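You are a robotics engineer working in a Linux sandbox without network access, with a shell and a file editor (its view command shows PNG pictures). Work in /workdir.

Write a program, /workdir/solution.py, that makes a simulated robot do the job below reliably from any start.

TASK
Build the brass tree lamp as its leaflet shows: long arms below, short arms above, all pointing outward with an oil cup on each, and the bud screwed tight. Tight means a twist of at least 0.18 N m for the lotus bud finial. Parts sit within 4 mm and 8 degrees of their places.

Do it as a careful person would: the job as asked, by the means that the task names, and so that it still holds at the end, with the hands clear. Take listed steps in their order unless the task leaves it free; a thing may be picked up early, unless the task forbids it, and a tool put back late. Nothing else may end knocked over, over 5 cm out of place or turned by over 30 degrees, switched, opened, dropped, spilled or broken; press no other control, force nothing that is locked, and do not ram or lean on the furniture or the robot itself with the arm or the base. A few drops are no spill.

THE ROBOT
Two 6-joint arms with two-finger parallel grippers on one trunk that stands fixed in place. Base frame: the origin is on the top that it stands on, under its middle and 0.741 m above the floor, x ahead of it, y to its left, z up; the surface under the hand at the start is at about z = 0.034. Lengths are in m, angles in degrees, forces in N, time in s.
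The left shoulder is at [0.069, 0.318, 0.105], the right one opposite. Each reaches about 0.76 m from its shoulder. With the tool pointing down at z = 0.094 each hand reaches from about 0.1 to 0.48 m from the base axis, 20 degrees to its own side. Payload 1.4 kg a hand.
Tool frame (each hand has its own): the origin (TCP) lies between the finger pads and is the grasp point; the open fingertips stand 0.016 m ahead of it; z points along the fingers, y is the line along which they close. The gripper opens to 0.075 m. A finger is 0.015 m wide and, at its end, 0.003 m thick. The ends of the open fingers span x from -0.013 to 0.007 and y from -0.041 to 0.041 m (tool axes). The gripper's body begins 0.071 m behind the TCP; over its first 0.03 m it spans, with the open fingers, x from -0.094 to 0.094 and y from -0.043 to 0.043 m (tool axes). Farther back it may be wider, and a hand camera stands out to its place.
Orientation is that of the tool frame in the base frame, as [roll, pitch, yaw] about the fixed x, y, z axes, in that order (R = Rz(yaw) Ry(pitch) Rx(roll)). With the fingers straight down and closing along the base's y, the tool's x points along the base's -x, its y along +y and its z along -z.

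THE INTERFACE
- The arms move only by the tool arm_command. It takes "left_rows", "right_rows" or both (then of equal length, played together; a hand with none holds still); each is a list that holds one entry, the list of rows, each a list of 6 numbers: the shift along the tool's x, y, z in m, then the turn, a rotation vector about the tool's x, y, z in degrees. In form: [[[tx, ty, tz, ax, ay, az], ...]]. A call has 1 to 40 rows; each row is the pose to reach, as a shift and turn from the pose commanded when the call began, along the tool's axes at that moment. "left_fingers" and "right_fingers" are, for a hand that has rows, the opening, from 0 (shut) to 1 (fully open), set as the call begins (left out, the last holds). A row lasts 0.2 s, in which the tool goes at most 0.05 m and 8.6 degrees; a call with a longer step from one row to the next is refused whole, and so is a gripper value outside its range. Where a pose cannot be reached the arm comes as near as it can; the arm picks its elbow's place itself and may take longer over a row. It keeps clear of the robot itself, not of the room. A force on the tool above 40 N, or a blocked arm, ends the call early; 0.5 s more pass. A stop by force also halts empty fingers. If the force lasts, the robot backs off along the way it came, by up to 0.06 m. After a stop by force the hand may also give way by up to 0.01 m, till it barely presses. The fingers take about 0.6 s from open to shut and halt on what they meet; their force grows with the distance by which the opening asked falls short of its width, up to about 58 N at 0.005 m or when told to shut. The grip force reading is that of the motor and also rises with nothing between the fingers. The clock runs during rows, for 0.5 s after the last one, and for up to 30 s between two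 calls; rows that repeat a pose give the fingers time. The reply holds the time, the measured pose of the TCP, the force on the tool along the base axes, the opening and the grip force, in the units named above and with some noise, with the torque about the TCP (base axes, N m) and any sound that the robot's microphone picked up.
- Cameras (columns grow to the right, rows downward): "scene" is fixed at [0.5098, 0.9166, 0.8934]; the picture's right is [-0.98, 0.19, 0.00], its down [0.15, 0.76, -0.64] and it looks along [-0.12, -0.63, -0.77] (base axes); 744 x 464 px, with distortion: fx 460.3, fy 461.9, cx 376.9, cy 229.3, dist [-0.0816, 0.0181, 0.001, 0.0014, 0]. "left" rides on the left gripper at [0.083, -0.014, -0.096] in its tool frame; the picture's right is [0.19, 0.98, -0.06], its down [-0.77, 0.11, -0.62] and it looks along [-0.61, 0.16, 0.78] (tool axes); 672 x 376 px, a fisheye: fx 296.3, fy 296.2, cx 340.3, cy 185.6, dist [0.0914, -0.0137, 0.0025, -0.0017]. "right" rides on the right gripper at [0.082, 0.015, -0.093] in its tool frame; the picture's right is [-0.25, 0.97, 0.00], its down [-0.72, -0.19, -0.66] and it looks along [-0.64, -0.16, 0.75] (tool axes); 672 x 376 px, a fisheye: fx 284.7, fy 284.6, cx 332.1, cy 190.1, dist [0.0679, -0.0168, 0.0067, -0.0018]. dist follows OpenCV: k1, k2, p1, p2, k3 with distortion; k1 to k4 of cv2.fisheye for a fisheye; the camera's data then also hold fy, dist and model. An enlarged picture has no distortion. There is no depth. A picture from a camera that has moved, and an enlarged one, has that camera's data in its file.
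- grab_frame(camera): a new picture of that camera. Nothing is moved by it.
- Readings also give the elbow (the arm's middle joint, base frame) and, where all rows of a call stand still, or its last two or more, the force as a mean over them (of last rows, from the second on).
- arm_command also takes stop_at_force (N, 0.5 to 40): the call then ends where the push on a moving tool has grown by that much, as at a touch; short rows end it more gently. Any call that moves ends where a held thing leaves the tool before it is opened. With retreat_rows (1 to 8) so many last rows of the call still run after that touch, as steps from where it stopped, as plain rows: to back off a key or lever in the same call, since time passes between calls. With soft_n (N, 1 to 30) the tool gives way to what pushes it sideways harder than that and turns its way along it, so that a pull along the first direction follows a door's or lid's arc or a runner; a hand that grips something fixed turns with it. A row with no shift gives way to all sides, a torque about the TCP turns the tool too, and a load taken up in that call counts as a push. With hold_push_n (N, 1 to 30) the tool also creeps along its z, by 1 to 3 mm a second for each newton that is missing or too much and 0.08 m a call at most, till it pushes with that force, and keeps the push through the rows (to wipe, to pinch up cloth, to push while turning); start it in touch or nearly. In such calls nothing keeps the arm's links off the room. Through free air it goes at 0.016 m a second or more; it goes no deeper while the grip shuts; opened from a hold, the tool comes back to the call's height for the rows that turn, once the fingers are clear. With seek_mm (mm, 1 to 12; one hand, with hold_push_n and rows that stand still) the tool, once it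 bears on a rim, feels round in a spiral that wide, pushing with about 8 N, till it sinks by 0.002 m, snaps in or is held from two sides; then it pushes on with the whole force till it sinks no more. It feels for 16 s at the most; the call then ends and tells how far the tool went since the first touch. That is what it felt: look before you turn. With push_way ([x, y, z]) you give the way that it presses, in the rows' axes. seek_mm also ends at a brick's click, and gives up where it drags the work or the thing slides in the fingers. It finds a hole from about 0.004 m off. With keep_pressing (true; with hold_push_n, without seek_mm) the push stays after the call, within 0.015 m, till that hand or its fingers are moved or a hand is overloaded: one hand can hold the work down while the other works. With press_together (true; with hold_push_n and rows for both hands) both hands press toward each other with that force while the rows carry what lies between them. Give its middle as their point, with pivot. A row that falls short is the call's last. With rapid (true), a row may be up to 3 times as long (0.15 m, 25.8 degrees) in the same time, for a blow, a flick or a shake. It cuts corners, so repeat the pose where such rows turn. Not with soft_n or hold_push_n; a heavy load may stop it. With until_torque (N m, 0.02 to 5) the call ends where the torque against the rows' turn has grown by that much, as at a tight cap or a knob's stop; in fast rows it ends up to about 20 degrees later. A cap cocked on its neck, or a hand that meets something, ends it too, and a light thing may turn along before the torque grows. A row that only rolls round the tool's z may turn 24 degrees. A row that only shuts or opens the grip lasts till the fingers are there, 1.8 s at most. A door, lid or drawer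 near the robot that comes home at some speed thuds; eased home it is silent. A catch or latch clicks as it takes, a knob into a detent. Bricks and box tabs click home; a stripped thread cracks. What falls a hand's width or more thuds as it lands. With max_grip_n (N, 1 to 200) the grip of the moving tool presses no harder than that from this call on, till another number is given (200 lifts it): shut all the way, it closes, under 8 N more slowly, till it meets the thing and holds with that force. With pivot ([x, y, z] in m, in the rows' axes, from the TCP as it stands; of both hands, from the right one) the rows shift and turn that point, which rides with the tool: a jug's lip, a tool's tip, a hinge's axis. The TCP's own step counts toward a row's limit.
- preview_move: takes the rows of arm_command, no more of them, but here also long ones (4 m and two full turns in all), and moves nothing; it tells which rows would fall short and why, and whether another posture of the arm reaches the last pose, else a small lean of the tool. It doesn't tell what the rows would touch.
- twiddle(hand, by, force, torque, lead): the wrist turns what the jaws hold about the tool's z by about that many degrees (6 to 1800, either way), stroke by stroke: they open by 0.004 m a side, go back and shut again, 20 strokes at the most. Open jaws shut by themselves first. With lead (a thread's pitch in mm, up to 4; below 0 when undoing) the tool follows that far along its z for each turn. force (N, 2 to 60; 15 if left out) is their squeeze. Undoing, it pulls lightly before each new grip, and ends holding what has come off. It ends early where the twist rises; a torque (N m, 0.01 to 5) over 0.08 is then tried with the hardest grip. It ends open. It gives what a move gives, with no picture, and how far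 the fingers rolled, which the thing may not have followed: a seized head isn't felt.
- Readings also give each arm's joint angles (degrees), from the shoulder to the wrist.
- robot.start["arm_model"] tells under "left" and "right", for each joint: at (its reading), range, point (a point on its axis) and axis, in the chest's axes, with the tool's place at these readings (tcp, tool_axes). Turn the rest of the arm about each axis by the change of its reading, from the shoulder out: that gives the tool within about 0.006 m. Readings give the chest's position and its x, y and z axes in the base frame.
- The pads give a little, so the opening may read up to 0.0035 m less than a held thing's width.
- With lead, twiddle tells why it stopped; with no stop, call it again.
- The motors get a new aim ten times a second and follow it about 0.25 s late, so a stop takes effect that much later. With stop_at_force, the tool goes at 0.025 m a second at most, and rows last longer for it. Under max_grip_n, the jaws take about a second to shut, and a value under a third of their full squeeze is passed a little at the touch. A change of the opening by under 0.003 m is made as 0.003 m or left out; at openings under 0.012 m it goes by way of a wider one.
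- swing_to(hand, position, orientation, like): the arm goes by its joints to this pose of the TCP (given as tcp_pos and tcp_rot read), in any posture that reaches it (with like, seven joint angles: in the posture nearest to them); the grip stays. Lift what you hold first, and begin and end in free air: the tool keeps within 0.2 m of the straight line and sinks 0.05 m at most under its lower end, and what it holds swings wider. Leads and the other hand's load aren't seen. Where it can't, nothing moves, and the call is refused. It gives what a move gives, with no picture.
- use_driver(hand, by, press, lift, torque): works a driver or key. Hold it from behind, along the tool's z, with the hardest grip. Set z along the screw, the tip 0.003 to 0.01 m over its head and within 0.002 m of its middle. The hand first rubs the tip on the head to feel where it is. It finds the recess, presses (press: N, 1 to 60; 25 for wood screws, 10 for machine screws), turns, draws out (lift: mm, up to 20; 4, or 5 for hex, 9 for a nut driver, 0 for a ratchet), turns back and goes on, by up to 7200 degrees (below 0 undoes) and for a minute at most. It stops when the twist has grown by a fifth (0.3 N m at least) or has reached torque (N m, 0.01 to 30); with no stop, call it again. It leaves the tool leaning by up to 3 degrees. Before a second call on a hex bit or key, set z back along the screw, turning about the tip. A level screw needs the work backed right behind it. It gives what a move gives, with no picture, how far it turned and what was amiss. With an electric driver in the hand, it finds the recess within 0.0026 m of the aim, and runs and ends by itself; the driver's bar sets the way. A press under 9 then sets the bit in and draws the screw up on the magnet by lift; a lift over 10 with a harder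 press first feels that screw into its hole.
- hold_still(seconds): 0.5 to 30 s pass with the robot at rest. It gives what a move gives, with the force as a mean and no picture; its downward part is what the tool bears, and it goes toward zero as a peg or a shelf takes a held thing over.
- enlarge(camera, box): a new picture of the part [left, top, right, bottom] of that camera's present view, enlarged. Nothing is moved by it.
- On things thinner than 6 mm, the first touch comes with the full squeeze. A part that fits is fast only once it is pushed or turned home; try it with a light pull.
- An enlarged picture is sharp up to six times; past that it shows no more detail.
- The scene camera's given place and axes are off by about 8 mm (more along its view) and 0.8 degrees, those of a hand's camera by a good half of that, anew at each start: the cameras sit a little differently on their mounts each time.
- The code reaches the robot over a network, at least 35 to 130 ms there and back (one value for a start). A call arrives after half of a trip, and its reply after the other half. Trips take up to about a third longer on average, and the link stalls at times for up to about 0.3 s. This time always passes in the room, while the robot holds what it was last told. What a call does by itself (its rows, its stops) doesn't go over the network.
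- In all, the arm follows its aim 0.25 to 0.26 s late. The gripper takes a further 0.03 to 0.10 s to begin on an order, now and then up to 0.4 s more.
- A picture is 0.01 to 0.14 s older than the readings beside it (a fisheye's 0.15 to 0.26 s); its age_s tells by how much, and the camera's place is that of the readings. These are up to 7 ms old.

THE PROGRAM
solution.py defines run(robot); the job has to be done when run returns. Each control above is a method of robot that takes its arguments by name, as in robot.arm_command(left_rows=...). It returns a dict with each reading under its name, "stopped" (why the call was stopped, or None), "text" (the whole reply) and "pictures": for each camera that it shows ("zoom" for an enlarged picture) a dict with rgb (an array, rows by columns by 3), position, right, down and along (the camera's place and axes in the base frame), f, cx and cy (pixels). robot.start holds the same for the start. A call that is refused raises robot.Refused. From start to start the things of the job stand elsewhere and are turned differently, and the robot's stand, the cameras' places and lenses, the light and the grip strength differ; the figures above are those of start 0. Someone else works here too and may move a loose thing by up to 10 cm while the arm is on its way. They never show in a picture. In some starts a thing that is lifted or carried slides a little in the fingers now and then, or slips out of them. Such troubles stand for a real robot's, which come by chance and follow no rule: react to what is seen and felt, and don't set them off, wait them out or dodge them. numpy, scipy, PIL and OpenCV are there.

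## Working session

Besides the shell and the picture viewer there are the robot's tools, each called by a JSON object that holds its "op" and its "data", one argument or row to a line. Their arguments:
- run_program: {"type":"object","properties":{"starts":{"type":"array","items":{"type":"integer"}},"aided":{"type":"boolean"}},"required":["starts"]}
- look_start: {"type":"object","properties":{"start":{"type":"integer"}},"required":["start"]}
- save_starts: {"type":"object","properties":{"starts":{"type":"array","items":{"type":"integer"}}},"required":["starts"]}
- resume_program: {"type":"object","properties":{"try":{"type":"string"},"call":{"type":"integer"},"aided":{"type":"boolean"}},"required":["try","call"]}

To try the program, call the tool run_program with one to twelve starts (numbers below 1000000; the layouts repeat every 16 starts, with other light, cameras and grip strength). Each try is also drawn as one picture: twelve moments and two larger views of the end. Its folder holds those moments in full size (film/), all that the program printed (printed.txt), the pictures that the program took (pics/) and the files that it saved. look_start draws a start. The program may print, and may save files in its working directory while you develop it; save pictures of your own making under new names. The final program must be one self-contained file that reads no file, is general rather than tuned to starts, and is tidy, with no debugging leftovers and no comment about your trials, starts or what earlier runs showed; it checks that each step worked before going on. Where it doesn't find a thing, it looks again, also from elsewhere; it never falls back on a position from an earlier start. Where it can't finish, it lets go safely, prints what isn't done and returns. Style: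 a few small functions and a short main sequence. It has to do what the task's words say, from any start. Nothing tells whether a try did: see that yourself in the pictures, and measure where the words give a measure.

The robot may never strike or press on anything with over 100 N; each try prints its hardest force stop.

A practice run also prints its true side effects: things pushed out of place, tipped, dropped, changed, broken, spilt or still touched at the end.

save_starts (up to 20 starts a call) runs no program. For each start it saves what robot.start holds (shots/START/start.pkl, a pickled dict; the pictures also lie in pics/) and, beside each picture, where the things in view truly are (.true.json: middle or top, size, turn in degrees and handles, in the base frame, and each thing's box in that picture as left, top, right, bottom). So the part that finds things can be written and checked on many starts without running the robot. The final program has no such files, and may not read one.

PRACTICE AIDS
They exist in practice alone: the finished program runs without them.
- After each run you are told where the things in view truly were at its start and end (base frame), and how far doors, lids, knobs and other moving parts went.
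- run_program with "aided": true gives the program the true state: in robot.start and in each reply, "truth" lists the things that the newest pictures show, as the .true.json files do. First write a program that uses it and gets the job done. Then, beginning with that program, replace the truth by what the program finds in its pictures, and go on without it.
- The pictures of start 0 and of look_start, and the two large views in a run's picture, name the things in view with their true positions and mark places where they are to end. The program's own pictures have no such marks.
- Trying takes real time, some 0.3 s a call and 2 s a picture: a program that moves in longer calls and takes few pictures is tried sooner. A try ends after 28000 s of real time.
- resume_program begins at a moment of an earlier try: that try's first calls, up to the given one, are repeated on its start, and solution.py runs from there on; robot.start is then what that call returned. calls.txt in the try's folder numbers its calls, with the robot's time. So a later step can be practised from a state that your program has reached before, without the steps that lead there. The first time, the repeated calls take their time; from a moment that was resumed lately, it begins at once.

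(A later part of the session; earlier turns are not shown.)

```bash
cd /workdir; cat src/58* src/60* src/70* src/75*
```

```text
# ---------------------------------------------------------------- finding things on the table

# How each kind may rest on the table: its tilts about its own x and then about the level y.
RESTS = {"foot": [(0, 0)], "large block": [(0, 0), (90, 0)], "small block": [(0, 0), (90, 0)],
         "large cross": [(0, 0), (90, 45), (90, 0)], "small cross": [(0, 0), (90, 45), (90, 0)],
         "long arm": [(88, -4), (-88, -4), (0, 0)], "short arm": [(88, -6), (-88, -6), (0, 0)],
         "cup": [(0, 0), (72, 0), (180, 0)], "spacer": [(0, 0), (81, 0)], "bud": [(82, 0), (0, 0)]}
VOXEL = np.array([2, 2, 4]) * MM


def rests(kind, shape):
    for tilt, lean in RESTS[kind]:
        rest = turn(Y, lean) @ turn(X, tilt)
        yield shift(-apply(rest, shape.skin)[:, 2].min() * Z) @ rest


class Volume:
    """A grid over the table that holds how brassy each place looks, averaged over the views."""

    def __init__(self, room, views, cells):
        self.corner = np.r_[cells.min(0)[:2] - 0.02, room.height + VOXEL[2] / 2]
        size = np.ceil((np.ptp(cells, axis=0)[:2] + 0.04) / VOXEL[:2]).astype(int)
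        sums = np.zeros((24, *size, 2), np.float32)
        for view, block in product(views, [thing for thing in room.things if "block" in thing.kind]):
            view.mask_wood(apply(block.pose, block.shape.edges[:, 0]))
        for view in views:
            rays = (grid(*map(np.arange, view.rgb.shape[:2]))[..., ::-1] - view.centre) / view.f
            steep = -(rays @ view.pose[2, :2] + view.pose[2, 2]) / np.sqrt(1 + (rays**2).sum(2))
            weight = ((steep - 0.25).clip(0)**2 * (view.filled & ~view.fingers)
                      * np.where(view.colours == OTHER, 0.3, 1))
            image = np.float32(np.dstack([weight * np.array([0, 0, 0.55, 1])[view.colours], weight]))
            for k, layer in enumerate(sums):
                layer += view.plan_view(image, self.corner + k * VOXEL * Z, VOXEL[0], size)
        self.value = np.moveaxis(sums[..., 0] / (sums[..., 1] + 0.02), 0, 2).copy()

    def steps(self, offsets):
        """How far apart in the flattened grid places are that differ by the offsets."""
        return np.rint(offsets / VOXEL).astype(int) @ self.value.strides // self.value.itemsize

    def at(self, points):
        return self.value.take(self.steps(points - self.corner), mode="clip")

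    def matches(self, shape, rest, spots):
        """Poses of a shape, resting so with a middle point on each spot and turned as fits best
        there, and by how much the inside of each is brassier than its surroundings."""
        inside = apply(rest, shape.cloud)
        inside = inside[inside[:, 2] < 0.09]
        count, off = (80, 7 * MM) if shape.bounds[3] < 0.08 else (250, 18 * MM)
        around = RNG.choice(inside, 4000) + unit(RNG.normal(size=(4000, 3)) * [1, 1, 0]) * off
        around = around[cKDTree(inside).query(around)[0] > 0.65 * off][:2 * count]
        around = around[~shape.hides(apply(inv(rest), around), inv(rest)[:3, 2])][:count]
        middle = inside[norm(inside - inside.mean(0), axis=1).argmin()]
        spots = spots[self.at(spots + middle * Z) > 0.3]
        turns = turn(Z, np.arange(0, 360, 9)) @ shift(-middle * [1, 1, 0])
        pattern = apply(turns, np.vstack([RNG.choice(inside, len(around)), around])) - VOXEL * Z / 2
        origins = self.steps(spots + VOXEL * Z / 2 - self.corner)
        signs = np.repeat(np.float32([1, -1]), len(around)) / len(around)
        scores = np.array([signs @ self.value.take(p[:, None] + origins, mode="clip") for p in self.steps(pattern)])
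        return shift(spots) @ turns[scores.argmax(0)] @ rest, scores.max(0)


def leeway(frame, *sizes):
    """Moves by which a thing may be off, of these sizes along and about a frame's axes."""
    return unscrew(frame @ screw(np.diag(sizes) / 100) @ inv(frame)) * 100


def level(thing, slide, spin, lift, tilt):
    centre = shift(thing.shape.bounds[:3])
    centre[:3, :3] = thing.pose[:3, :3].T
    return leeway(centre, slide, slide, lift, tilt, tilt, spin)


def best_views(thing, views, count):
    """The views that show the thing best, from different sides."""
    points = thing.skin[::len(thing.skin) // 30]
    rays = np.array([view.eye for view in views]) - points.mean(0)
    worth = [np.mean(v.shows(points) & (v.pixel(v.colours, v.project(points)) != OTHER)) for v in views]
    worth, chosen = np.power(worth, 4) / norm(rays, axis=1)**2, []
    while len(chosen) < count and worth.max() > 0.2:
        chosen.append(views[worth.argmax()])
        worth *= norm(unit(rays) - unit(rays[worth.argmax()]), axis=1).clip(0, 0.6) / 0.6
    return chosen


def overlaps(thing, others):
    points = thing.skin[::len(thing.skin) // 80]
    near = [other.skin[::4] for other in others if norm((other.pose - thing.pose)[:3, 3]) < 0.25]
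    return bool(near) and np.mean(cdist(points, np.vstack(near)).min(1) < 4 * MM) > 0.2


def guesses(room, volume, kinds):
    """Where the brass in the volume suggests things of the kinds."""
    places = volume.corner * [1, 1, 0] + grid(*map(np.arange, volume.value.shape[:2]), [0])[:, :, 0] * VOXEL
    volume.value[places @ room.ahead > room.edge - 2 * MM] = 0
    for known in room.things:
        if "block" not in known.kind:
            low = known.cloud[known.cloud[:, 2] < room.height + 0.035] * [1, 1, 0]
            volume.value[cKDTree(low).query(places, distance_upper_bound=3 * MM)[0] < 1] = 0
    spots = places[volume.value.max(2) > 0.3] + room.height * Z
    for kind in dict.fromkeys(kinds):
        shape, ranked = room.shapes[kind], []
        for rest in rests(kind, shape):
            poses, scores = volume.matches(shape, rest, thin(spots, np.ptp(shape.skin) / 35))
            centres = apply(poses, shape.bounds[None, :3])[:, 0]
            for _ in range(kinds.count(kind) + 2):
                if len(scores) and scores.max() > 0.1:
                    ranked.append((scores.max(), Thing(kind, shape, poses[scores.argmax()])))
                    scores[norm(centres - centres[scores.argmax()], axis=1) < 0.6 * shape.bounds[3]] = 0
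        yield from (thing for _, thing in sorted(ranked, key=lambda r: -r[0])[:kinds.count(kind) + 3])


def fit_guess(thing, views, others):
    """The foot gives the size of all things. The volume does not show how its post is turned."""
    if "block" in thing.kind:
        fit({thing: level(thing, 8 * MM, 5, MM, 0.2)}, views, others)
    elif thing.kind == "foot":
        fit({thing: level(thing, 5 * MM, 0.1, MM, 0.2)}, views, others, 0.04)
        turned = [Thing("foot", thing.shape, thing.pose @ turn(Z, angle)) for angle in range(0, 90, 15)]
        for foot in turned:
            fit({foot: level(foot, MM, 5, MM, 0.2)}, views, others, 0.005)
        return max(turned, key=lambda foot: foot.quality)
    else:
        fit({thing: level(thing, 3 * MM, 20 if "cross" in thing.kind else 5, MM, 2)}, views, others)
    return thing


def find(room, views, volume, kinds):
    """Add to the room those things of the kinds that the views show, the clearest first."""
    kinds = list(kinds)
    for least in (0.6, 0.5, 0.4, 0.33):
        tried = [fit_guess(thing, chosen, room.things) for thing in guesses(room, volume, kinds)
                 if not overlaps(thing, room.things) and (chosen := best_views(thing, views, 4))]
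        for thing in sorted(tried, key=lambda thing: -thing.quality):
            if thing.kind in kinds and thing.quality > least and not overlaps(thing, room.things):
                room.things.append(thing)
                kinds.remove(thing.kind)
# ---------------------------------------------------------------- the room, and ways through it

SHELF_TOP, LEAFLET_FOOT, LEAFLET_LEAN, WALL = 0.038, 0.025, np.radians(30), 0.225
OVER_ALL, OVER_PARTS = 0.21, 0.07
PARKED = np.array([0, -42, 0, 62, 0, 0])


class Room:
    """What is known of the table, the shelf with the leaflet behind it, the things and the hands."""

    def __init__(self, robot):
        self.robot = robot
        self.hands = left, right = Hand(robot, "left"), Hand(robot, "right")
        left.mate, right.mate = right, left
        self.height, self.cruise, self.size = 0.0, OVER_ALL, 1.0
        self.ahead, self.edge = X, np.inf
        self.things, self.places, self.shapes = [], [], {}
        self.twist, self.failures = 0.0, 0

    @property
    def lamp(self):
        return [thing for thing in self.things if thing.seat or thing.kind == "foot"]

    @property
    def held(self):
        return [hand.load for hand in self.hands if hand.load]

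    @property
    def loose(self):
        return [t for t in self.things if t.kind in PARTS and not t.seat and t not in self.held]

    def shelf_gap(self, points):
        """Distance to the shelf, to the leaflet's plane and to the wall."""
        past, up = points @ self.ahead - self.edge, points[..., 2] - self.height - SHELF_TOP
        leaflet = up * np.sin(LEAFLET_LEAN) - (past - LEAFLET_FOOT) * np.cos(LEAFLET_LEAN)
        return np.minimum(np.maximum(-past, np.minimum(up, leaflet)), WALL - past)


def nearest_hand(room, point):
    return min(room.hands, key=lambda hand: norm(hand.stand[:3, 3] - point))


def ball_gap(spheres, others):
    """The least distance from each set of spheres to any of the others."""
    flat = spheres.reshape(-1, 4)
    gaps = [(cdist(some[:, :3], others[:, :3]) - others[:, 3]).min(1) - some[:, 3]
            for some in np.array_split(flat, len(flat) // 1000 + 1)]
    return np.concatenate(gaps).reshape(spheres.shape[:-1]).min(-1)


class Space:
    """The room as one arm meets it: above a floor and without some things; the other arm counts
    where it is, unless this one is alone, and in the postures `mate_at`."""

    def __init__(self, room, hand, floor=0, without=(), alone=False, mate_at=()):
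        self.room, self.hand, self.floor = room, hand, room.height + floor
        postures = mate_at if alone else [hand.mate.q, *mate_at]
        self.robot = np.vstack([hand.mate.base, POLE, *map(hand.mate.bulk, postures)])
        cloud = np.vstack([-Z] + [t.cloud for t in room.things if t not in (*without, *room.held)])
        self.things = cKDTree(cloud, 32, balanced_tree=False)

    def clearance(self, spheres):
        """The least distance from each set of spheres to things, shelf and robot, up to 30 mm."""
        centres, radii = spheres[..., :3], spheres[..., 3]
        gaps = self.room.shelf_gap(centres)
        for some, bound in ((radii < 0.015, 0.045), (radii >= 0.015, 0.08)):
            far = self.things.query(centres[some], distance_upper_bound=bound)[0]
            gaps[some] = np.minimum(gaps[some], far)
        return np.minimum((gaps - radii).min(-1), ball_gap(spheres, self.robot)).clip(None, 0.03)

    def gaps(self, q, opening=None, load=None):
        """The same for the arm at each set of joint angles, then to the floor and to itself."""
        hand = self.hand
        if opening is None:
            opening, load = hand.opening, hand.carried()
        gaps, able = np.full((*q.shape[:-1], 4), -1.0), hand.slack(q) > 0
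        if able.any():
            body = hand.body(q[able], opening, load)
            front = body[:, :-sum(map(len, LIMBS.values()))]
            beside = moved(inv(link_frames(hand.stand, q[able])[1]), front)
            gaps[able] = np.c_[self.clearance(body), (front[..., 2] - front[..., 3]).min(1) - self.floor,
                               ball_gap(front, hand.base), ball_gap(beside, LIMBS[1]) - 0.01]
        return gaps

    def gap(self, q, opening=None):
        return self.gaps(q, opening).min(-1)

    def route(self, goal):
        """Joint angles to pass on the way to the goal: the shortest free way in a random net."""
        ends = np.array([self.hand.q, goal])
        tight = self.gaps(ends).clip(-0.1) - MM

        def free(q):
            needed = (tight + 0.7 * MM * cdist(q, ends)[..., None]).min(1).clip(None, 0.015)
            return (self.gaps(q) > needed).all(1)

        def line(a, b):
            return np.linspace(a, b, int(np.abs(a - b).max() / 1.5) + 3)[1:-1]

        if free(line(*ends)).all():
            return [goal]
        raised = [ends * [1, k, k, k, k, 1] + (1 - k) * PARKED for k in (0.7, 0.35, 0)]
        nodes = np.vstack([ends, *raised])
        nodes = np.vstack([*raised] + [RNG.normal(q, s, (25, 6)) for q in nodes for s in (8, 25)])
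        nodes = np.vstack([ends, nodes[free(nodes)]])
        lengths, checked = cdist(*[nodes * [1, 1, 1, 0.7, 0.5, 0.3]] * 2) + 20, set()
        for _ in range(1500):
            before, path = dijkstra(lengths, indices=1, return_predecessors=True)[1], [0]
            while before[path[-1]] >= 0:
                path.append(before[path[-1]])
            if len(path) == 1:
                break
            for i, j in set(zip(path, path[1:])) - checked:
                q = line(nodes[i], nodes[j])
                if not (free(q[::7]).all() and free(q).all()):
                    lengths[i, j] = lengths[j, i] = 0
                    break
                checked.add((i, j))
            else:
                return nodes[path[1:]]
        raise Setback(f"the {self.hand.name} arm finds no free way")


def travel(room, hand, goal):
    """Move an arm freely to the joint angles; the other one makes way if it has to."""
    if np.abs(goal - hand.q).max() < 1.5:
        return
    try:
        route = Space(room, hand, room.cruise).route(goal)
    except Setback:
        hand.mate.follow(Space(room, hand.mate, room.cruise).route(PARKED))
        route = Space(room, hand, room.cruise).route(goal)
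    hand.follow(route)
# ---------------------------------------------------------------- the first look round

def find_shelf(room):
    """The shelf's front is the longest line where the table meets something yellow."""
    height, width = room.robot.start["pictures"]["scene"]["rgb"].shape[:2]
    view = View(None, room.robot.enlarge(camera="scene", box=[0, 0, width, height])["pictures"]["zoom"])
    image = cv2.GaussianBlur(view.rgb.astype(np.float32), (0, 0), 1)
    points = grid(np.arange(0.2, 0.8, 0.005), np.arange(-0.9, 0.9, 0.01), [0])[:, :, 0]
    lines = []
    for angle in range(-70, 71):
        pixels = view.project(apply(turn(Z, angle), points)).astype(np.float32)
        red, green, blue = cv2.split(cv2.blur(cv2.remap(image, pixels, None, cv2.INTER_LINEAR), (1, 5)))
        step = np.clip((red - blue)[6:] - (red - blue)[:-6], 0, 40) * (red > 1.1 * green)[:-6]
        lines.append((step.sum(1).max(), angle, points[step.sum(1).argmax(), 0, 0]))
    _, angle, room.edge = max(lines)
    room.ahead = turn(Z, angle)[:3, 0]


def refine_shelf(room, views):
    """Place the shelf's front where the hand cameras see the table end."""
    along = np.cross(Z, room.ahead)
    marks = grid(np.arange(-0.07, 0.07, MM), np.arange(-0.8, 0.8, 0.01))
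    points = marks @ [room.ahead, along] + room.edge * room.ahead + room.height * Z
    table = sum(v.pixel(np.int8((v.colours == TABLE) & v.filled), v.project(points)) for v in views)
    steps = table[:-4] - table[4:]
    lines = []
    for slope in np.arange(-0.05, 0.05, 0.001):
        sums, bins = np.histogram(marks[2:-2] @ [1, -slope], 100, (-0.05, 0.05), weights=1.0 * steps)
        lines.append((sums.max(), bins[sums.argmax()], slope))
    _, offset, slope = max(lines)
    room.ahead, room.edge = unit(room.ahead - slope * along), (room.edge + offset) / np.hypot(1, slope)


def table_cells(room):
    cells = grid(np.arange(-0.1, 0.95, 0.04), np.arange(-0.8, 0.8, 0.04), [room.height]).reshape(-1, 3)
    past = cells @ room.ahead - room.edge
    reach = cdist(cells, [hand.stand[:3, 3] for hand in room.hands]).min(1)
    return cells[(past < 0.02) & (past > -0.6) & (reach < 0.82)]


def outlooks(room, hand, cells, seen, count):
    """Unlike postures to look at the table from, chosen for the cells that were seen least."""
    q = RNG.uniform([-100, -55, -65, 0, -70, -112], [100, 65, 60, 84, 70, 112], (60000, 6))
    cameras = hand.tool(q) @ hand.mount
    q = q[(cameras[:, 2, 2] < -0.3) & (np.abs(cameras[:, 2, 3] - 0.34) < 0.07)][:2500]
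    q = q[Space(room, hand, room.cruise).gap(q) > 0.02]
    cameras = hand.tool(q) @ hand.mount
    x, y, z = np.moveaxis(apply(inv(cameras), cells), -1, 0)
    distance = np.sqrt(x * x + y * y + z * z)
    cover = (cameras[:, 2, 3:] / distance - 0.5).clip(0, 0.3) / 0.3
    cover *= (y > -0.7 * z) & (y < 0.1 * z) & (np.abs(x) < 1.3 * z)
    goals = []
    for _ in range(count):
        best = (cover @ 0.5**seen * cdist(q, [hand.q, *goals]).min(1).clip(0, 60)).argmax()
        goals.append(q[best])
        seen += cover[best]
    return goals


def scan(room, hands, cells, count):
    """So many pictures of the cells from each of the hands."""
    seen, views = np.zeros(len(cells)), []
    for hand in hands:
        goals = outlooks(room, hand, cells, seen, count)
        while goals:
            with suppress(Setback):
                travel(room, hand, goals.pop(np.abs(goals - hand.q).sum(1).argmin()))
                views.append(hand.look_round())
        travel(room, hand, PARKED)
    if len(views) < 0.6 * count * len(hands):
        raise Setback("the arms find no way to look at the table")
    return views


def survey(room):
    for hand in room.hands:
        hand.anchor()
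        hand.sweep(hand.q + [0, -12, -10, 0, 0, 0])
        hand.sweep([hand.q[0], *PARKED[1:]])
    views = scan(room, room.hands, table_cells(room), 13)
    for hand in room.hands:
        learn_colours(hand, [view for view in views if view.hand is hand])
    return views
# ---------------------------------------------------------------- closer looks

def vantage(room, hand, points, others=(), mate_at=()):
    """Joint angles from which the hand's camera sees the points well, from another side than the
    other eyes, and which leave the other arm room for its postures. The last may hide the points."""
    q = np.vstack([hand.q, RNG.uniform(*0.92 * LIMITS, (80000, 6))])
    cameras, middle = hand.tool(q) @ hand.mount, points.mean(0)
    rays = cameras[:, :3, 3] - middle
    x, y, z = -(rays[:, None] @ cameras[:, :3, :3])[:, 0].T
    worth = (np.abs(x) < 0.7 * z) & (np.abs(y + 0.3 * z) < 0.2 * z) & (rays[:, 2] > 0.3 * z) & (z > 0.16)
    worth = worth / (0.1 + norm(rays, axis=1)) / (400 + np.abs(q - hand.q).max(1))
    for eye in others:
        worth *= norm(np.cross(unit(rays), unit(eye - middle)), axis=1).clip(0, 0.9)
    space, best = Space(room, hand, room.cruise, alone=True, mate_at=mate_at), (0, None)
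    screens = [moved(t.pose, t.shape.balls * [1, 1, 1, 2]) for t in room.things]
    screens = np.vstack(screens + [hand.mate.body(at, hand.mate.opening) for at in mate_at[-1:]])
    screens = screens[(cdist(screens[:, :3], points).min(1) > 0.012) | (screens[:, 3] > 5 * MM)]
    top = np.argsort(-worth)[:400]
    for i in top[space.gap(q[top]) > 0.018]:
        if worth[i] > best[0]:
            shown = 0.05 + np.mean(~behind(screens, points, cameras[i, :3, 3]))
            best = max(best, (worth[i] * shown**3, i), key=first)
    if not best[0]:
        raise Setback(f"the {hand.name} camera finds no place to look from")
    return q[best[1]]


def in_fingers(hand):
    """The moves by which a held thing may be off."""
    return leeway(hand.grip @ shift(0.01 * Z), 2 * MM, MM, 2 * MM, 2, 4, 2)


def spots(thing):
    return apply(thing.pose, thing.shape.balls[:, :3])


def sight(room, hands, spreads, points=None):
    """Look at the points, or else at the first thing, and place the things there anew."""
    views = [hand.look(spots(next(iter(spreads))) if points is None else points) for hand in hands]
    before, results = [thing.pose for thing in spreads], []
    for wider in (1, 2.5, 5):
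        fit({thing: wider * spread for thing, spread in spreads.items()}, views, room.things)
        worst = min(spreads, key=lambda thing: thing.quality)
        results.append((worst.quality - 0.02 * wider, worst, [thing.pose for thing in spreads]))
        for thing, pose in zip(spreads, before):
            thing.pose = pose
        if worst.quality > 0.5:
            break
    quality, worst, poses = max(results, key=first)
    if quality < 0.25:
        worst.lost = True
        raise Setback(f"the {worst.kind} is not where it should be")
    for thing, pose in zip(spreads, poses):
        thing.pose, thing.lost = pose, False
    for hand in room.hands:
        if hand.load in spreads:
            hand.grip = inv(hand.load.pose) @ hand.pose
```

```bash
cd /workdir; cat src/80* src/85*
```

```text
# ---------------------------------------------------------------- choosing grips

TAKE, RELEASE = 12 * MM, 7 * MM
HAND_OVER = 4
ALL_ROUND = np.arange(0, 360, 15)

# The leaflet's steps. A kind goes on a carrier so many mm out and up, at these angles. It clears
# the carrier when `depth` mm above its seat, and fits it closely over the last `snug` mm.
Step = namedtuple("Step", "kind carrier out up angles depth snug")
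STEPS = [Step("large cross", "foot", 0, 66, [0], 118, 79),
         Step("long arm", "large cross", 19, 22, [0, 90, 180, 270], 21, 21),
         Step("cup", "long arm", 88, 28, [0], 12, 11),
         Step("spacer", "foot", 0, 88, [0], 96, 57),
         Step("small cross", "foot", 0, 147, [45], 37, 22),
         Step("short arm", "small cross", 16.8, 22, [0, 90, 180, 270], 21, 21),
         Step("cup", "short arm", 54, 28, [0], 12, 11),
         Step("bud", "foot", 0, 177, [0], 7, 7)]


def arm_pinches(curve):
    """By collar or tenon, across the tube as it lies on the table, and by the tube's sides."""
    pinches = [(0, 6.5, Y, 10, 4, 0), (0, 4.5, X, 10, 3.7, 0.3), (0, -12, X, 8, 3.7, 1)]
    for t, angle in [*product(np.arange(0.15, 0.9, 0.1), [90]), *product([0.3, 0.45, 0.65], [0]),
                     *product([0.3, 0.45], [-35, 35])]:
        x, _, z = curve(t)
        line = turn(unit(curve(t, 1)), angle)[:3, 1]
        pinches.append((x, z, line, *((13, 3.7 + 2.5 * t) if angle == 90 else (10, 7)), x / 40 + 0.4 * bool(angle)))
    return pinches


def far_pinches(z, width):
    """With the fingers nearly level, and rolled to keep the camera off the table."""
    return [(0, z, turn(X, roll)[:3, 1], width, 4, 1 + abs(roll) / 15, *range(104, 134, 3)) for roll in (-24, 0, 24)]


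# Where each kind may be pinched: x and z of the spot, the line of closing, the width there and how
# far the fingertips pass the spot (all in mm), and how poor a hold that gives.
PINCHES = {
    "large cross": [(0, 12, Y, 54.5, 7, 0), (21, 12, Y, 16.4, 5, 0.8)],
    "small cross": [(0, 12, Y, 50, 7, 0), (19, 12, Y, 16.4, 5, 0.5)],
    "long arm": arm_pinches(LONG_ARM),
    "short arm": arm_pinches(SHORT_ARM),
    "cup": [(0, 26, Y, 43, 9, 0), (0, 2, Y, 23, 5, 3), *far_pinches(28, 43)],
    "spacer": [(0, 29.5, Y, 34, 10, 0), (0, 53, Y, 25, 6, 0.3), (0, 6, Y, 25, 6, 0.5), *far_pinches(55, 27)],
    "bud": [(0, 41, Y, 30.5, 8, 0.3), (0, 8, Y, 20, 6, 0)]}


def symmetries(kind):
    return turn(Z, [0] if "arm" in kind else ALL_ROUND[::6] if "cross" in kind else ALL_ROUND)


def way_up(hand, T, height):
    """Tool poses that lead up. Far out, where the arm has no reach to spare, it swings as a whole."""
    heights = np.linspace(0, height, 4)[1:, None]
    side = np.cross(T[..., None, :3, 3] - hand.stand[:3, 3], Z)
    swing = unit(side) * heights * np.interp(norm(side, axis=-1, keepdims=True), [0.5, 0.62], [0, 90])
    ways = screw(np.concatenate([0 * swing, swing], -1)) @ T[..., None, :, :]
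    ways[..., :3, 3] = T[..., None, :3, 3] + heights * Z
    return ways


def way_out(hand, T):
    """Tool poses that lead from a grip out to free air: back along the fingers, then up."""
    back = T[..., None, :, :] @ shift(np.outer([0, -0.012, -0.025], Z))
    return np.concatenate([back, way_up(hand, back[..., -1, :, :], 0.05)], -3)


def pokes(points, count=2000):
    """Tool poses, leaning every way, with the tips of the shut fingers on some of the points."""
    heading, tilt, roll = RNG.uniform([0, 115, 0], [360, 180, 360], (count, 3)).T
    return shift(RNG.choice(points, count)) @ turn(Z, heading) @ turn(Y, tilt) @ turn(Z, roll) @ shift(-FINGERTIP * Z)


@cache
def all_grips(kind, shape):
    """The tool poses in a part's frame, by symmetry and pinch, that meet it nowhere else, with
    their widths and costs."""
    found = []
    for x, z, line, width, overlap, cost, *angles in PINCHES[kind]:
        width *= shape.size
        for way in (line, -line)[:1 if len(symmetries(kind)) > 4 else 2]:
            spot = shift(np.array([x, 0, z]) * MM * shape.size)
            spot[:3, :3] = Rotation.align_vectors(way, Y)[0].as_matrix()
            for grip in spot @ turn(Y, angles or np.arange(0, 360, 10)) @ shift([-1.2 * MM, 0, overlap * MM - FINGERTIP]):
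                along, across, ahead = apply(inv(grip), shape.skin).T / MM
                across = across[(ahead < 17) & (along < 6.5) & (along > 0.85 * ahead - 19.5)
                                & (np.abs(across) < width / 2 + 12)]
                if np.ptp(across) < width + 1.5:
                    middle = (across.min() + across.max()) / 2
                    found.append((grip @ shift(middle * MM * Y), round(np.ptp(across)) * MM, cost))
    grips, widths, costs = map(np.array, zip(*found))
    return symmetries(kind)[:, None] @ grips, widths, costs


def effort(space, ways, openings):
    """A cost for each way of the tool, which grows near obstacles and joint limits."""
    q = space.hand.joints(ways)
    slack = space.hand.slack(q).min(-1)
    gaps, openings = np.where(slack > 2, 1.0, 0), np.broadcast_to(openings, slack.shape)
    for step, opening in product(range(q.shape[-2]), np.unique(openings)):
        some = (gaps > MM) & (openings == opening)
        gaps[some] = np.minimum(gaps[some], space.gap(q[some][:, step], opening))
    return np.where(gaps > MM, 3 * MM / gaps.clip(MM) + 5 / slack.clip(2), np.inf)


def apart(hand, grip, width, grips, widths):
    """Which grips of the other hand leave this one room, on the same thing."""
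    def padded(hand, opening):
        spheres = hand.gripper(opening)
        return spheres + np.outer(spheres[:, 3] > 0.015, [0, 0, 0, 0.012])

    others = np.array([padded(hand.mate, w + TAKE) for w in widths])
    return ball_gap(moved(grips, others), moved(grip, padded(hand, width + RELEASE))) > 4 * MM


class Plan:
    """What it costs each hand to bring a step's part from each grip to one of the free seats."""

    def __init__(self, room, step):
        self.room, self.kind, self.seats = room, step.kind, free_seats(room, step)
        self.depth, self.snug = step.depth * MM * room.size, step.snug * MM * room.size
        self.grips, self.widths, self.costs = all_grips(step.kind, room.shapes[step.kind])
        self.direct = {hand: self.seating(hand, self.grips, self.widths).min((0, 1)) + self.costs
                       for hand in room.hands}
        self.to_go = {hand: self.via_mate(hand) for hand in room.hands}

    def seating(self, hand, grips, widths):
        """The cost of setting the part on each seat, with each grip."""
        seated = np.array([carrier.pose @ place @ grips for carrier, place in self.seats])
        down = shift(np.outer(np.arange(self.depth + 0.015, 0.005, -0.025), Z)) @ seated[..., None, :, :]
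        ways = np.concatenate([way_out(hand, seated), down], -3)
        return effort(Space(self.room, hand, alone=True), ways, widths + RELEASE)

    def via_mate(self, hand):
        costs = np.minimum(self.direct[hand], 2 * HAND_OVER + self.direct[hand].min())
        costs = np.minimum(costs, 3 * HAND_OVER + self.direct[hand.mate].min())
        for i in np.argsort(self.direct[hand.mate])[:8:2]:
            free = apart(hand.mate, self.grips[0, i], self.widths[i], self.grips, self.widths).any(0)
            costs[free] = np.minimum(costs[free], HAND_OVER + self.direct[hand.mate][i])
        return costs


def best_pick(room, thing, to_go=None):
    """The cost, hand, grip and width of the best way to take up a part; after failures, another."""
    (grips, widths, holds), options = all_grips(thing.kind, room.shapes[thing.kind]), []
    for hand in room.hands:
        ways = np.concatenate([way_out(hand, thing.pose @ grips), way_up(hand, thing.pose @ grips, 0.07)], -3)
        costs = (effort(Space(room, hand, -2 * MM, alone=True), ways, widths + TAKE) + 0.2 * holds
                 + (to_go[hand] if to_go else 0) + 0.4 * room.failures * RNG.random(len(holds)))
        best = np.unravel_index(costs.argmin(), costs.shape)
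        options.append((costs[best], hand, grips[best], widths[best[1]]))
    return min(options, key=first)


def free_seats(room, step):
    taken = [(t.seat[0], t.seat[1].tolist()) for t in room.things if t.seat]
    return [(carrier, place) for carrier in room.lamp if carrier.kind == step.carrier
            for place in turn(Z, step.angles) @ shift(np.array([step.out, 0, step.up]) * MM * room.size)
            if (carrier, place.tolist()) not in taken]
# ---------------------------------------------------------------- taking, passing and seating parts

def reach(room, hand, pose):
    way = way_out(hand, pose)
    travel(room, hand, hand.joints(way[-1]))
    hand.glide(way[2], pose)


def grasp(hand, thing, width):
    hand.set_fingers(0)
    if not max(width - 8 * MM, 3.5 * MM) < hand.opening < width + 2 * MM:
        hand.set_fingers(width + TAKE)
        raise Setback(f"the fingers missed the {thing.kind}")
    hand.grip = inv(thing.pose) @ hand.pose


def let_go(hand, opening):
    hand.load = None
    hand.set_fingers(opening)
    hand.glide(*way_out(hand, hand.pose)[2::3])


def pick(room, hand, thing, grip, width):
    travel(room, hand.mate, PARKED)
    hand.set_fingers(width + TAKE)
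    travel(room, hand, hand.joints(way_out(hand, thing.pose @ grip)[-1]))
    sight(room, [hand], {thing: level(thing, 2 * MM, 2, 0.6 * MM, 0.5)})
    try:
        hand.glide(*way_out(hand, thing.pose @ grip)[2::-2])
        sight(room, [hand], {thing: level(thing, 1.5 * MM, 1.5, 0.4 * MM, 0.5)})
        if norm((hand.pose - thing.pose @ grip)[:3, 3]) > 5 * MM:
            raise Setback(f"the {thing.kind} has moved")
        grasp(hand, thing, width)
    except Setback:
        let_go(hand, width + TAKE)
        raise
    hand.load = thing
    hand.glide(way_up(hand, hand.pose, 0.07)[-1])
    sight(room, [hand], {thing: in_fingers(hand)})


def meeting(room, giver, grip, opening):
    """Joint angles at which the giver offers its part, and at which the taker waits before it."""
    taker, back = giver.mate, shift(np.outer([0, -0.03, -0.06], Z))
    poses = shift(RNG.uniform([0.15, -0.2, 0.13], [0.45, 0.2, 0.36], (6000, 3)))
    poses[:, :3, :3] = Rotation.random(len(poses), RNG).as_matrix()
    give, take = (hand.joints((poses @ g)[:, None] @ back) for hand, g in ((giver, giver.grip), (taker, grip)))
    slack = np.minimum(giver.slack(give), taker.slack(take)).min(1)
    worth = slack.clip(None, 15) - 20 * poses[:, 2, 3] - np.abs(give[:, 0] - giver.q).max(1) / 30
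    spaces = [Space(room, hand, room.cruise, alone=True) for hand in (giver, taker)]
    for i in [i for i in np.argsort(-worth) if slack[i] > 5][:100]:
        arms = taker.body(take[i, 0], opening)[2 * len(FINGER):], giver.bulk(give[i])
        if min(spaces[0].gap(give[i]).min(), spaces[1].gap(take[i], opening).min(), ball_gap(*arms) + 0.02) > 0.02:
            return give[i, 0], take[i, -1]
    return None


def hand_over(room, plan, giver):
    thing, taker = giver.load, giver.mate
    free = apart(giver, giver.grip, giver.opening + 2 * MM, plan.grips, plan.widths)
    costs = np.where(free, plan.to_go[taker], np.inf) + RNG.uniform(0, 0.3, free.shape)
    costs += 2 * (plan.grips[..., :3, 2] @ giver.grip[:3, 2] - 0.3).clip(0)
    for i in np.argsort(costs, None)[:min(80, np.isfinite(costs).sum())]:
        grip, width = plan.grips.reshape(-1, 4, 4)[i], plan.widths[i % len(plan.widths)]
        if postures := meeting(room, giver, grip, width + TAKE):
            break
    else:
        raise Setback(f"the hands find no way to pass the {thing.kind}")
    taker.set_fingers(width + TAKE)
    for hand, q in zip((giver, taker), postures):
        travel(room, hand, q)
    sight(room, [taker, giver], {thing: in_fingers(giver)})
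    try:
        taker.glide(thing.pose @ grip @ shift(-0.025 * Z), thing.pose @ grip)
        grasp(taker, thing, width)
    except Setback:
        taker.glide(taker.pose @ shift(-0.06 * Z))
        raise
    giver.load, taker.load = None, thing
    giver.relax()
    giver.set_fingers(giver.opening + RELEASE + 2 * MM)
    giver.glide(giver.pose @ shift(-0.06 * Z))
    sight(room, [taker, giver], {thing: in_fingers(taker)})


def slide_on(hand, seated, plan):
    """Lower the part in short steps, working it free where it catches, and press it home."""
    for height in np.arange(plan.snug + 3 * MM, plan.depth + 0.014, 0.013)[::-1]:
        hand.settle(shift(height * Z) @ seated)
    heights = np.linspace(plan.snug - 3 * MM, -3 * MM, int(plan.snug / 0.008) + 2)
    for height in heights:
        for k in range(10):
            nudge = 0.25 * k * np.r_[MM * (turn(Z, 135 * k)[:3, 0] - 2 * Z), 0, 0, 1.5 * (-1)**k]
            goal = shift(height * Z) @ seated @ inv(hand.grip) @ screw(nudge) @ hand.grip
            hand.glide(goal, tremble=k > 0 or height == heights[0])
            if (hand.pose - seated)[2, 3] < max(height + 3 * MM, 1.5 * MM):
                break
        else:
            raise Setback(f"the {plan.kind} does not slide on")


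def line_up(room, hand, plan, seat, twist):
    """Bring the held part over its seat, watched by both cameras. Gives the tool's seated pose."""
    thing, watcher, (carrier, place) = hand.load, hand.mate, seat

    def over(height):
        return shift(height * Z) @ carrier.pose @ place @ twist @ hand.grip

    def joint():
        points = apply(over(plan.depth + 0.012) @ inv(hand.grip), thing.shape.balls[:, :3])
        points = np.vstack([points, spots(carrier)])
        mouth = (carrier.pose @ place)[:3, 3] + ("arm" not in thing.kind) * plan.depth * Z
        return points[norm(points - mouth, axis=1) < 0.05]

    q = hand.joints(np.array([hand.pose, *way_out(hand, over(0)), over(plan.depth + 0.02)]))
    post = vantage(room, watcher, joint(), [(over(plan.depth) @ hand.mount)[:3, 3]], q)
    travel(room, watcher, post)
    travel(room, hand, q[-1])
    travel(room, watcher, post)
    for _ in range(3):
        sight(room, [hand, watcher], {thing: in_fingers(hand), carrier: level(carrier, 1.5 * MM, 1, MM, 0.3)}, joint())
        if norm((hand.pose - over(0))[:2, 3]) < 5 * MM and norm(unscrew(inv(hand.pose) @ over(0))[3:]) < 3:
            break
        hand.glide(over(plan.depth + 0.015))
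    return over(0)


def check_seat(room, thing, seat):
    carrier, place = seat
    seen = [thing] if carrier.kind == "foot" else [thing, carrier]
    sight(room, room.hands, {part: level(part, MM, 2, MM, 1) for part in seen})
    off = inv(carrier.pose @ place) @ thing.pose
    if norm(off[:3, 3]) > 3.5 * MM or off[2, 2] < np.cos(np.radians(7)):
        thing.lost = True
        raise Setback(f"the {thing.kind} is not on its seat")


def insert(room, hand, plan, seat, twist):
    thing, seated = hand.load, line_up(room, hand, plan, seat, twist)
    try:
        slide_on(hand, seated, plan)
        hand.relax()
        check_seat(room, thing, seat)
    except Setback:
        thing.seat = None if hand.load else seat
        hand.glide(shift((plan.depth + 0.02) * Z) @ seated)
        raise
    thing.seat = seat
    let_go(hand, hand.opening + RELEASE + MM)
    check_seat(room, thing, seat)


def deliver(room, plan):
    """Bring the part that one hand holds to a seat, passing it on where that hand cannot."""
    for _ in range(4):
        hand = next(hand for hand in room.hands if hand.load)
        twists = symmetries(plan.kind)
        costs = plan.seating(hand, twists @ hand.grip, hand.opening + MM)
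        if costs.min() < HAND_OVER + plan.to_go[hand.mate].min():
            seat, twist = np.unravel_index(costs.argmin(), costs.shape)
            return insert(room, hand, plan, plan.seats[seat], twists[twist])
        hand_over(room, plan, hand)
    raise Setback(f"no grip brings the {plan.kind} to its place")
```

```bash
cd /workdir; cat src/87* src/88* src/90*
```

```text
# ---------------------------------------------------------------- bringing parts within easy reach

def ease(room, points):
    """How well the hands get at places: best at half an arm's reach, away from lamp and shelf."""
    radius = cdist(points[:, :2], [hand.stand[:2, 3] for hand in room.hands]).min(1)
    return (norm((points - room.lamp[0].centre)[:, :2], axis=1).clip(0, 0.25)
            - (np.abs(radius - 0.38) - 0.08).clip(0) - (points @ room.ahead - room.edge + 0.12).clip(0))


def put_down(room, hand):
    """Lay the held part on a free spot between the places where things were first seen."""
    thing, count = hand.load, 1500
    places = (RNG.dirichlet([1, 1], count)[..., None] * RNG.choice(room.places, (count, 2))).sum(1)
    lying = [shift(-(rest @ [*thing.shape.bounds[:3], 1])[:3] * [1, 1, 0]) @ rest
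             for rest in rests(thing.kind, thing.shape)]
    rest = RNG.integers(0, 2, count)
    poses = shift(places) @ turn(Z, RNG.uniform(0, 360, count)) @ np.array(lying)[rest]
    space = Space(room, hand, -2 * MM, alone=True)
    gaps = space.clearance(moved(poses, thing.shape.balls + [0, 0, 0, 0.01]))
    costs = (effort(space, way_out(hand, poses @ hand.grip), hand.opening + TAKE) + np.where(gaps > 0, 0, np.inf)
             - 60 * gaps - 30 * ease(room, places) + 10 * rest * ("arm" not in thing.kind))
    if np.isinf(costs.min()):
        raise Setback(f"the {thing.kind} cannot be laid down as it is held")
    reach(room, hand, poses[costs.argmin()] @ hand.grip)
    let_go(hand, hand.opening + TAKE)
    thing.lost = False
    sight(room, [hand], {thing: level(thing, 3 * MM, 4, MM, 2)})


def drag(room, thing):
    """Pull a part that no hand can grip toward an easier place, with the tips of the shut fingers."""
    moves = np.vstack([length * turn(Z, ALL_ROUND)[:, :3, 0] for length in (0.04, 0.08)])
    path = shift(moves[:, None] * np.linspace(0.25, 1, 4)[:, None]) @ thing.pose
    gaps = Space(room, room.hands[0], without=[thing], alone=True).clearance(moved(path, thing.shape.balls))
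    gains = ease(room, thing.centre + moves) + gaps[:, -1] + 0.1 * (gaps.min(1) > 0)
    low, options = thing.cloud[thing.cloud[:, 2] < room.height + 8 * MM] * [1, 1, 0], []
    for i, hand in product(np.argsort(-gains)[:16:2], room.hands):
        way = unit(moves[i])
        middle = low[np.argsort(np.abs(np.cross(low - thing.cloud.mean(0), way)[:, 2]))[:len(low) // 3]]
        tips = middle - RNG.uniform(8 * MM, 35 * MM, (len(middle), 1)) * way + (room.height + 3.5 * MM) * Z
        starts = pokes(tips, 600)
        pulls = shift(np.outer([0.5, 1], moves[i] + 0.01 * way)) @ starts[:, None]
        costs = (effort(Space(room, hand, -2 * MM, alone=True), way_up(hand, shift(-0.02 * Z) @ starts, 0.06), 0)
                 + effort(Space(room, hand, -2 * MM, [thing], alone=True), pulls, 0) + 3 * starts[:, 2, 2])
        options.append((costs.min() - 40 * gains[i], hand, starts[costs.argmin()], pulls[costs.argmin(), -1]))
    cost, hand, start, end = min(options, key=first)
    if np.isinf(cost):
        raise Setback(f"no hand reaches the {thing.kind}")
    travel(room, hand.mate, PARKED)
    hand.set_fingers(0)
    travel(room, hand, hand.joints(way_up(hand, start, 0.07)[-1]))
    sight(room, [hand], {thing: level(thing, 2 * MM, 2, 0.6 * MM, 0.5)})
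    thing.lost = True
    hand.settle(way_up(hand, start, 0.07)[0])
    hand.glide(start)
    hand.glide(end, way_up(hand, end, 0.07)[-1])


def shelve(room, thing):
    """Move a part, or else the one that is in its way, to an easier place."""
    cost, hand, grip, width = best_pick(room, thing)
    if np.isinf(cost):
        cost, hand, grip, width = best_pick(bare(room, []), thing)
        if np.isfinite(cost):
            body = hand.body(hand.joints(way_out(hand, thing.pose @ grip)), width + TAKE).reshape(-1, 4)
            other = min(set(room.loose) - {thing}, key=lambda t: ball_gap(body, moved(t.pose, t.shape.balls)))
            cost, hand, grip, width = best_pick(room, other)
            thing = other if np.isfinite(cost) else thing
    if np.isinf(cost):
        return drag(room, thing)
    pick(room, hand, thing, grip, width)
    put_down(room, hand)


def bare(room, steps):
    """The room as it would be without the loose parts, and with these steps done."""
    later = copy(room)
    later.things = [thing for thing in room.things if thing not in room.loose]
    for step in steps:
        for seat in free_seats(later, step):
            later.things.append(Thing(step.kind, room.shapes[step.kind], seat[0].pose @ seat[1], seat))
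    return later


def hemmed_in(room):
    """The parts that the hands would not get at, once the lamp has grown."""
    for thing in room.loose:
        if not thing.handy:
            last = max(i for i, step in enumerate(STEPS) if step.kind == thing.kind)
            thing.handy = np.isfinite(best_pick(bare(room, STEPS[:last + 1]), thing)[0])
    return [thing for thing in room.loose if not thing.handy]
# ---------------------------------------------------------------- screwing the bud down

SNUG, TIGHT = 0.1, 0.33  # N m


def stroke(room, hand, bud):
    """Tool poses, in the foot's frame, that turn the bud through a wide arc with a steep grip."""
    space, arcs = Space(room, hand, without=[bud], alone=True), []
    for tilt in range(20, 55, 5):
        grips = (turn(Z, np.arange(720, 0, -2)) @ shift(215 * MM * room.size * Z)
                 @ turn(Y, 180 - tilt) @ shift(3 * MM * X))
        runs = ndimage.label(effort(space, room.lamp[0].pose @ grips[:, None], 0.05) < 1.2)[0]
        arcs += [(min(np.sum(runs == k), 45) - tilt / 5, grips[runs == k][:60]) for k in set(runs) - {0}]
    if not arcs:
        raise Setback("no hand can turn the bud")
    return max(arcs, key=first)[1]


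def hold_down(room, hand, mate_at):
    """Press on the foot with the shut fingers, so that the lamp does not turn along."""
    poses = pokes(apply(room.lamp[0].pose, loft(ROUND, [(60, 23)])[0] * MM * room.size))
    costs = effort(Space(room, hand, alone=True, mate_at=mate_at), way_out(hand, poses), 0) + 2 * poses[:, 2, 2]
    if np.isinf(costs.min()):
        raise Setback("no hand can hold the foot")
    hand.set_fingers(0)
    reach(room, hand, poses[costs.argmin()])
    hand.play([hand.goal] * 12, hold_push_n=10, push_way=(-hand.aim[2, :3]).tolist(), keep_pressing=True)
    hand.forget_aim()


def twist(hand, arc, gently):
    """One stroke. Gives the twist that the bud has borne."""
    hand.glide(arc[0])
    hand.set_fingers(0)
    if hand.opening < 0.02:
        raise Setback("the fingers missed the bud")
    helix, twists = shift(np.outer(np.linspace(0, -1.5 * MM, len(arc)), Z)) @ arc, [0, 0]
    if gently:
        for pose in helix:
            hand.play([pose])
            twists.append(hand.read("torque")[2])
            if min(twists[-2:]) > TIGHT:
                break
    else:
        hand.play(helix[2::3], until_torque=SNUG)
        twists = [SNUG * bool(hand.reply["stopped"])]
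    hand.set_fingers(hand.opening + TAKE)
    hand.anchor()
    hand.play(arc[norm(arc - hand.pose, axis=(1, 2)).argmin()::-3])
    return min(twists[-2:])


def screw_down(room):
    foot, bud = room.lamp[0], next(thing for thing in room.lamp if thing.kind == "bud")
    hand, borne = nearest_hand(room, bud.centre), 0
    grips = stroke(room, hand, bud)
    travel(room, hand, PARKED)
    hold_down(room, hand.mate, hand.joints(foot.pose @ grips[::8]))
    try:
        hand.set_fingers(WIDEST)
        travel(room, hand, hand.joints(foot.pose @ grips[0]))
        for count in range(60):
            if count % 6 == 0:
                sight(room, [hand], {bud: level(bud, 2 * MM, 0.1, 0.5 * MM, 0.3)})
            borne = twist(hand, shift((bud.centre - foot.centre) * [1, 1, 0]) @ foot.pose @ grips, borne >= SNUG)
            bud.pose[2, 3] = max(bud.pose[2, 3] - len(grips) / 180 * MM, foot.pose[2, 3] + 169 * MM * room.size)
            if borne > TIGHT:
                return borne
        raise Setback("the bud does not come tight")
    finally:
        hand.set_fingers(WIDEST)
        let_go(hand.mate, 0)
# ---------------------------------------------------------------- keeping track, and the job

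PARTS = ["large cross", "spacer", "small cross", "bud"] + 4 * ["long arm", "short arm", "cup", "cup"]


def missing(room):
    return list((Counter(PARTS) - Counter(thing.kind for thing in room.things)).elements())


def first_look(room):
    """Calibrate the arms on the table's grain, and find the shelf, the foot and the parts."""
    find_shelf(room)
    views = survey(room)
    room.height = calibrate(room.hands, views)
    refine_shelf(room, views)
    volume, room.shapes = Volume(room, views, table_cells(room)), make_shapes()
    find(room, views, volume, ["foot"])
    if not room.things:
        raise Setback("the lamp's foot is not to be seen")
    room.size = room.things[0].shape.size
    room.shapes = {kind: shape.sized(room.size) for kind, shape in room.shapes.items()}
    find(room, views, volume, ["large block", "small block"])
    find(room, views, Volume(room, views, table_cells(room)), PARTS)
    room.places = np.array([(*thing.centre[:2], room.height) for thing in room.things])
    room.cruise = OVER_PARTS


def look_about(room, middle, radius, count):
    """New pictures of the table round a place, and the missing parts that they show."""
    cells = table_cells(room)
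    cells = cells[norm((cells - middle)[:, :2], axis=1) < radius]
    hands = [hand for hand in room.hands if radius > 0.5 or hand is nearest_hand(room, middle)]
    for hand in room.hands:
        travel(room, hand, PARKED)
    views = scan(room, hands, cells, count)
    if missing(room):
        find(room, views, Volume(room, views, cells), missing(room))
    return views


def review_lamp(room):
    """See where the lamp stands now, and whether each part is still on its seat."""
    foot = room.lamp[0]
    views = look_about(room, foot.centre, 0.2, 6)
    top = max(room.lamp, key=lambda thing: thing.pose[2, 3] * ("cross" in thing.kind))
    for thing, slide, spin in ((foot, 0.04, 0.1), (top, 0.5 * MM, 12)):
        moved_thing = copy(thing)
        fit({moved_thing: level(thing, slide, spin, 0.1 * MM, 0.01)}, views)
        move = moved_thing.pose @ inv(thing.pose)
        for part in room.lamp * bool(moved_thing.quality > 0.15):
            part.pose = move @ part.pose
    foot.lost = False
    for part in room.lamp[1:]:
        if part.kind == "cup" or "arm" in part.kind:
            seen = copy(part)
            fit({seen: level(part, MM, 1, MM, 1)}, views, set(room.things) - {part})
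            part.lost |= seen.quality < 0.3 or norm(seen.centre - part.centre) > 4 * MM
        if part.lost and not inspect(room, part):
            part.seat = None


def inspect(room, part):
    """Whether a close look, or else another from elsewhere, shows the part on its seat."""
    eyes = []
    for _ in range(3):
        for hand in room.hands:
            travel(room, hand, vantage(room, hand, spots(part), eyes, [hand.mate.q]))
            eyes.append((hand.pose @ hand.mount)[:3, 3])
        with suppress(Setback):
            part.pose = part.seat[0].pose @ part.seat[1]
            check_seat(room, part, part.seat)
            return True
    return False


def take_stock(room):
    """Find again whatever is not where it was thought to be."""
    for hand in room.hands:
        if hand.load and room.failures % 3 == 0:
            put_down(room, hand)
    if any(thing.lost for thing in room.lamp):
        review_lamp(room)
    for thing in [thing for thing in room.loose if thing.lost]:
        room.things.remove(thing)
        look_about(room, thing.centre, 0.2, 5)


def advance(room, step):
    """Make way for the step, or else bring one more of its parts to a seat."""
    if not room.held and step.kind in missing(room):
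        look_about(room, room.lamp[0].centre, 2, 10)
        if step.kind not in [thing.kind for thing in room.loose]:
            raise Setback(f"no {step.kind} is to be seen")
    if not room.held and (things := hemmed_in(room)):
        return shelve(room, things[room.failures % len(things)])
    plan = Plan(room, step)
    if not room.held:
        picks = [(*best_pick(room, thing, plan.to_go), thing) for thing in room.loose if thing.kind == step.kind]
        cost, hand, grip, width, thing = min(picks, key=first)
        if np.isinf(cost):
            return shelve(room, picks[room.failures % len(picks)][-1])
        pick(room, hand, thing, grip, width)
    deliver(room, plan)


def work(room):
    """Do the next piece of the job. Gives whether all is done."""
    if not room.things:
        first_look(room)
    take_stock(room)
    if steps := [step for step in STEPS if free_seats(room, step)]:
        advance(room, steps[0])
    elif room.twist < TIGHT:
        room.twist = screw_down(room)
        room.lamp[0].lost = True
    else:
        return True
    return False


def run(robot):
    room = Room(robot)
    for _ in range(120):
        try:
            if room.failures > 12 or work(room):
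                break
            room.failures = 0
        except (Setback, robot.Refused) as setback:
            print(f"Setback: {setback}")
            room.failures += 1
    for hand in room.hands:
        with suppress(Setback, robot.Refused):
            if hand.load:
                put_down(room, hand)
            travel(room, hand, PARKED)
    left = Counter(PARTS) - Counter(thing.kind for thing in room.lamp)
    if left or room.twist < TIGHT:
        print(f"Not done: {''.join(f'{n} x {kind} not fitted, ' for kind, n in left.items())}"
              f"the bud's twist is {room.twist:.2f} N m.")
    else:
        print(f"The lamp is built, and the bud bore {room.twist:.2f} N m.")
```

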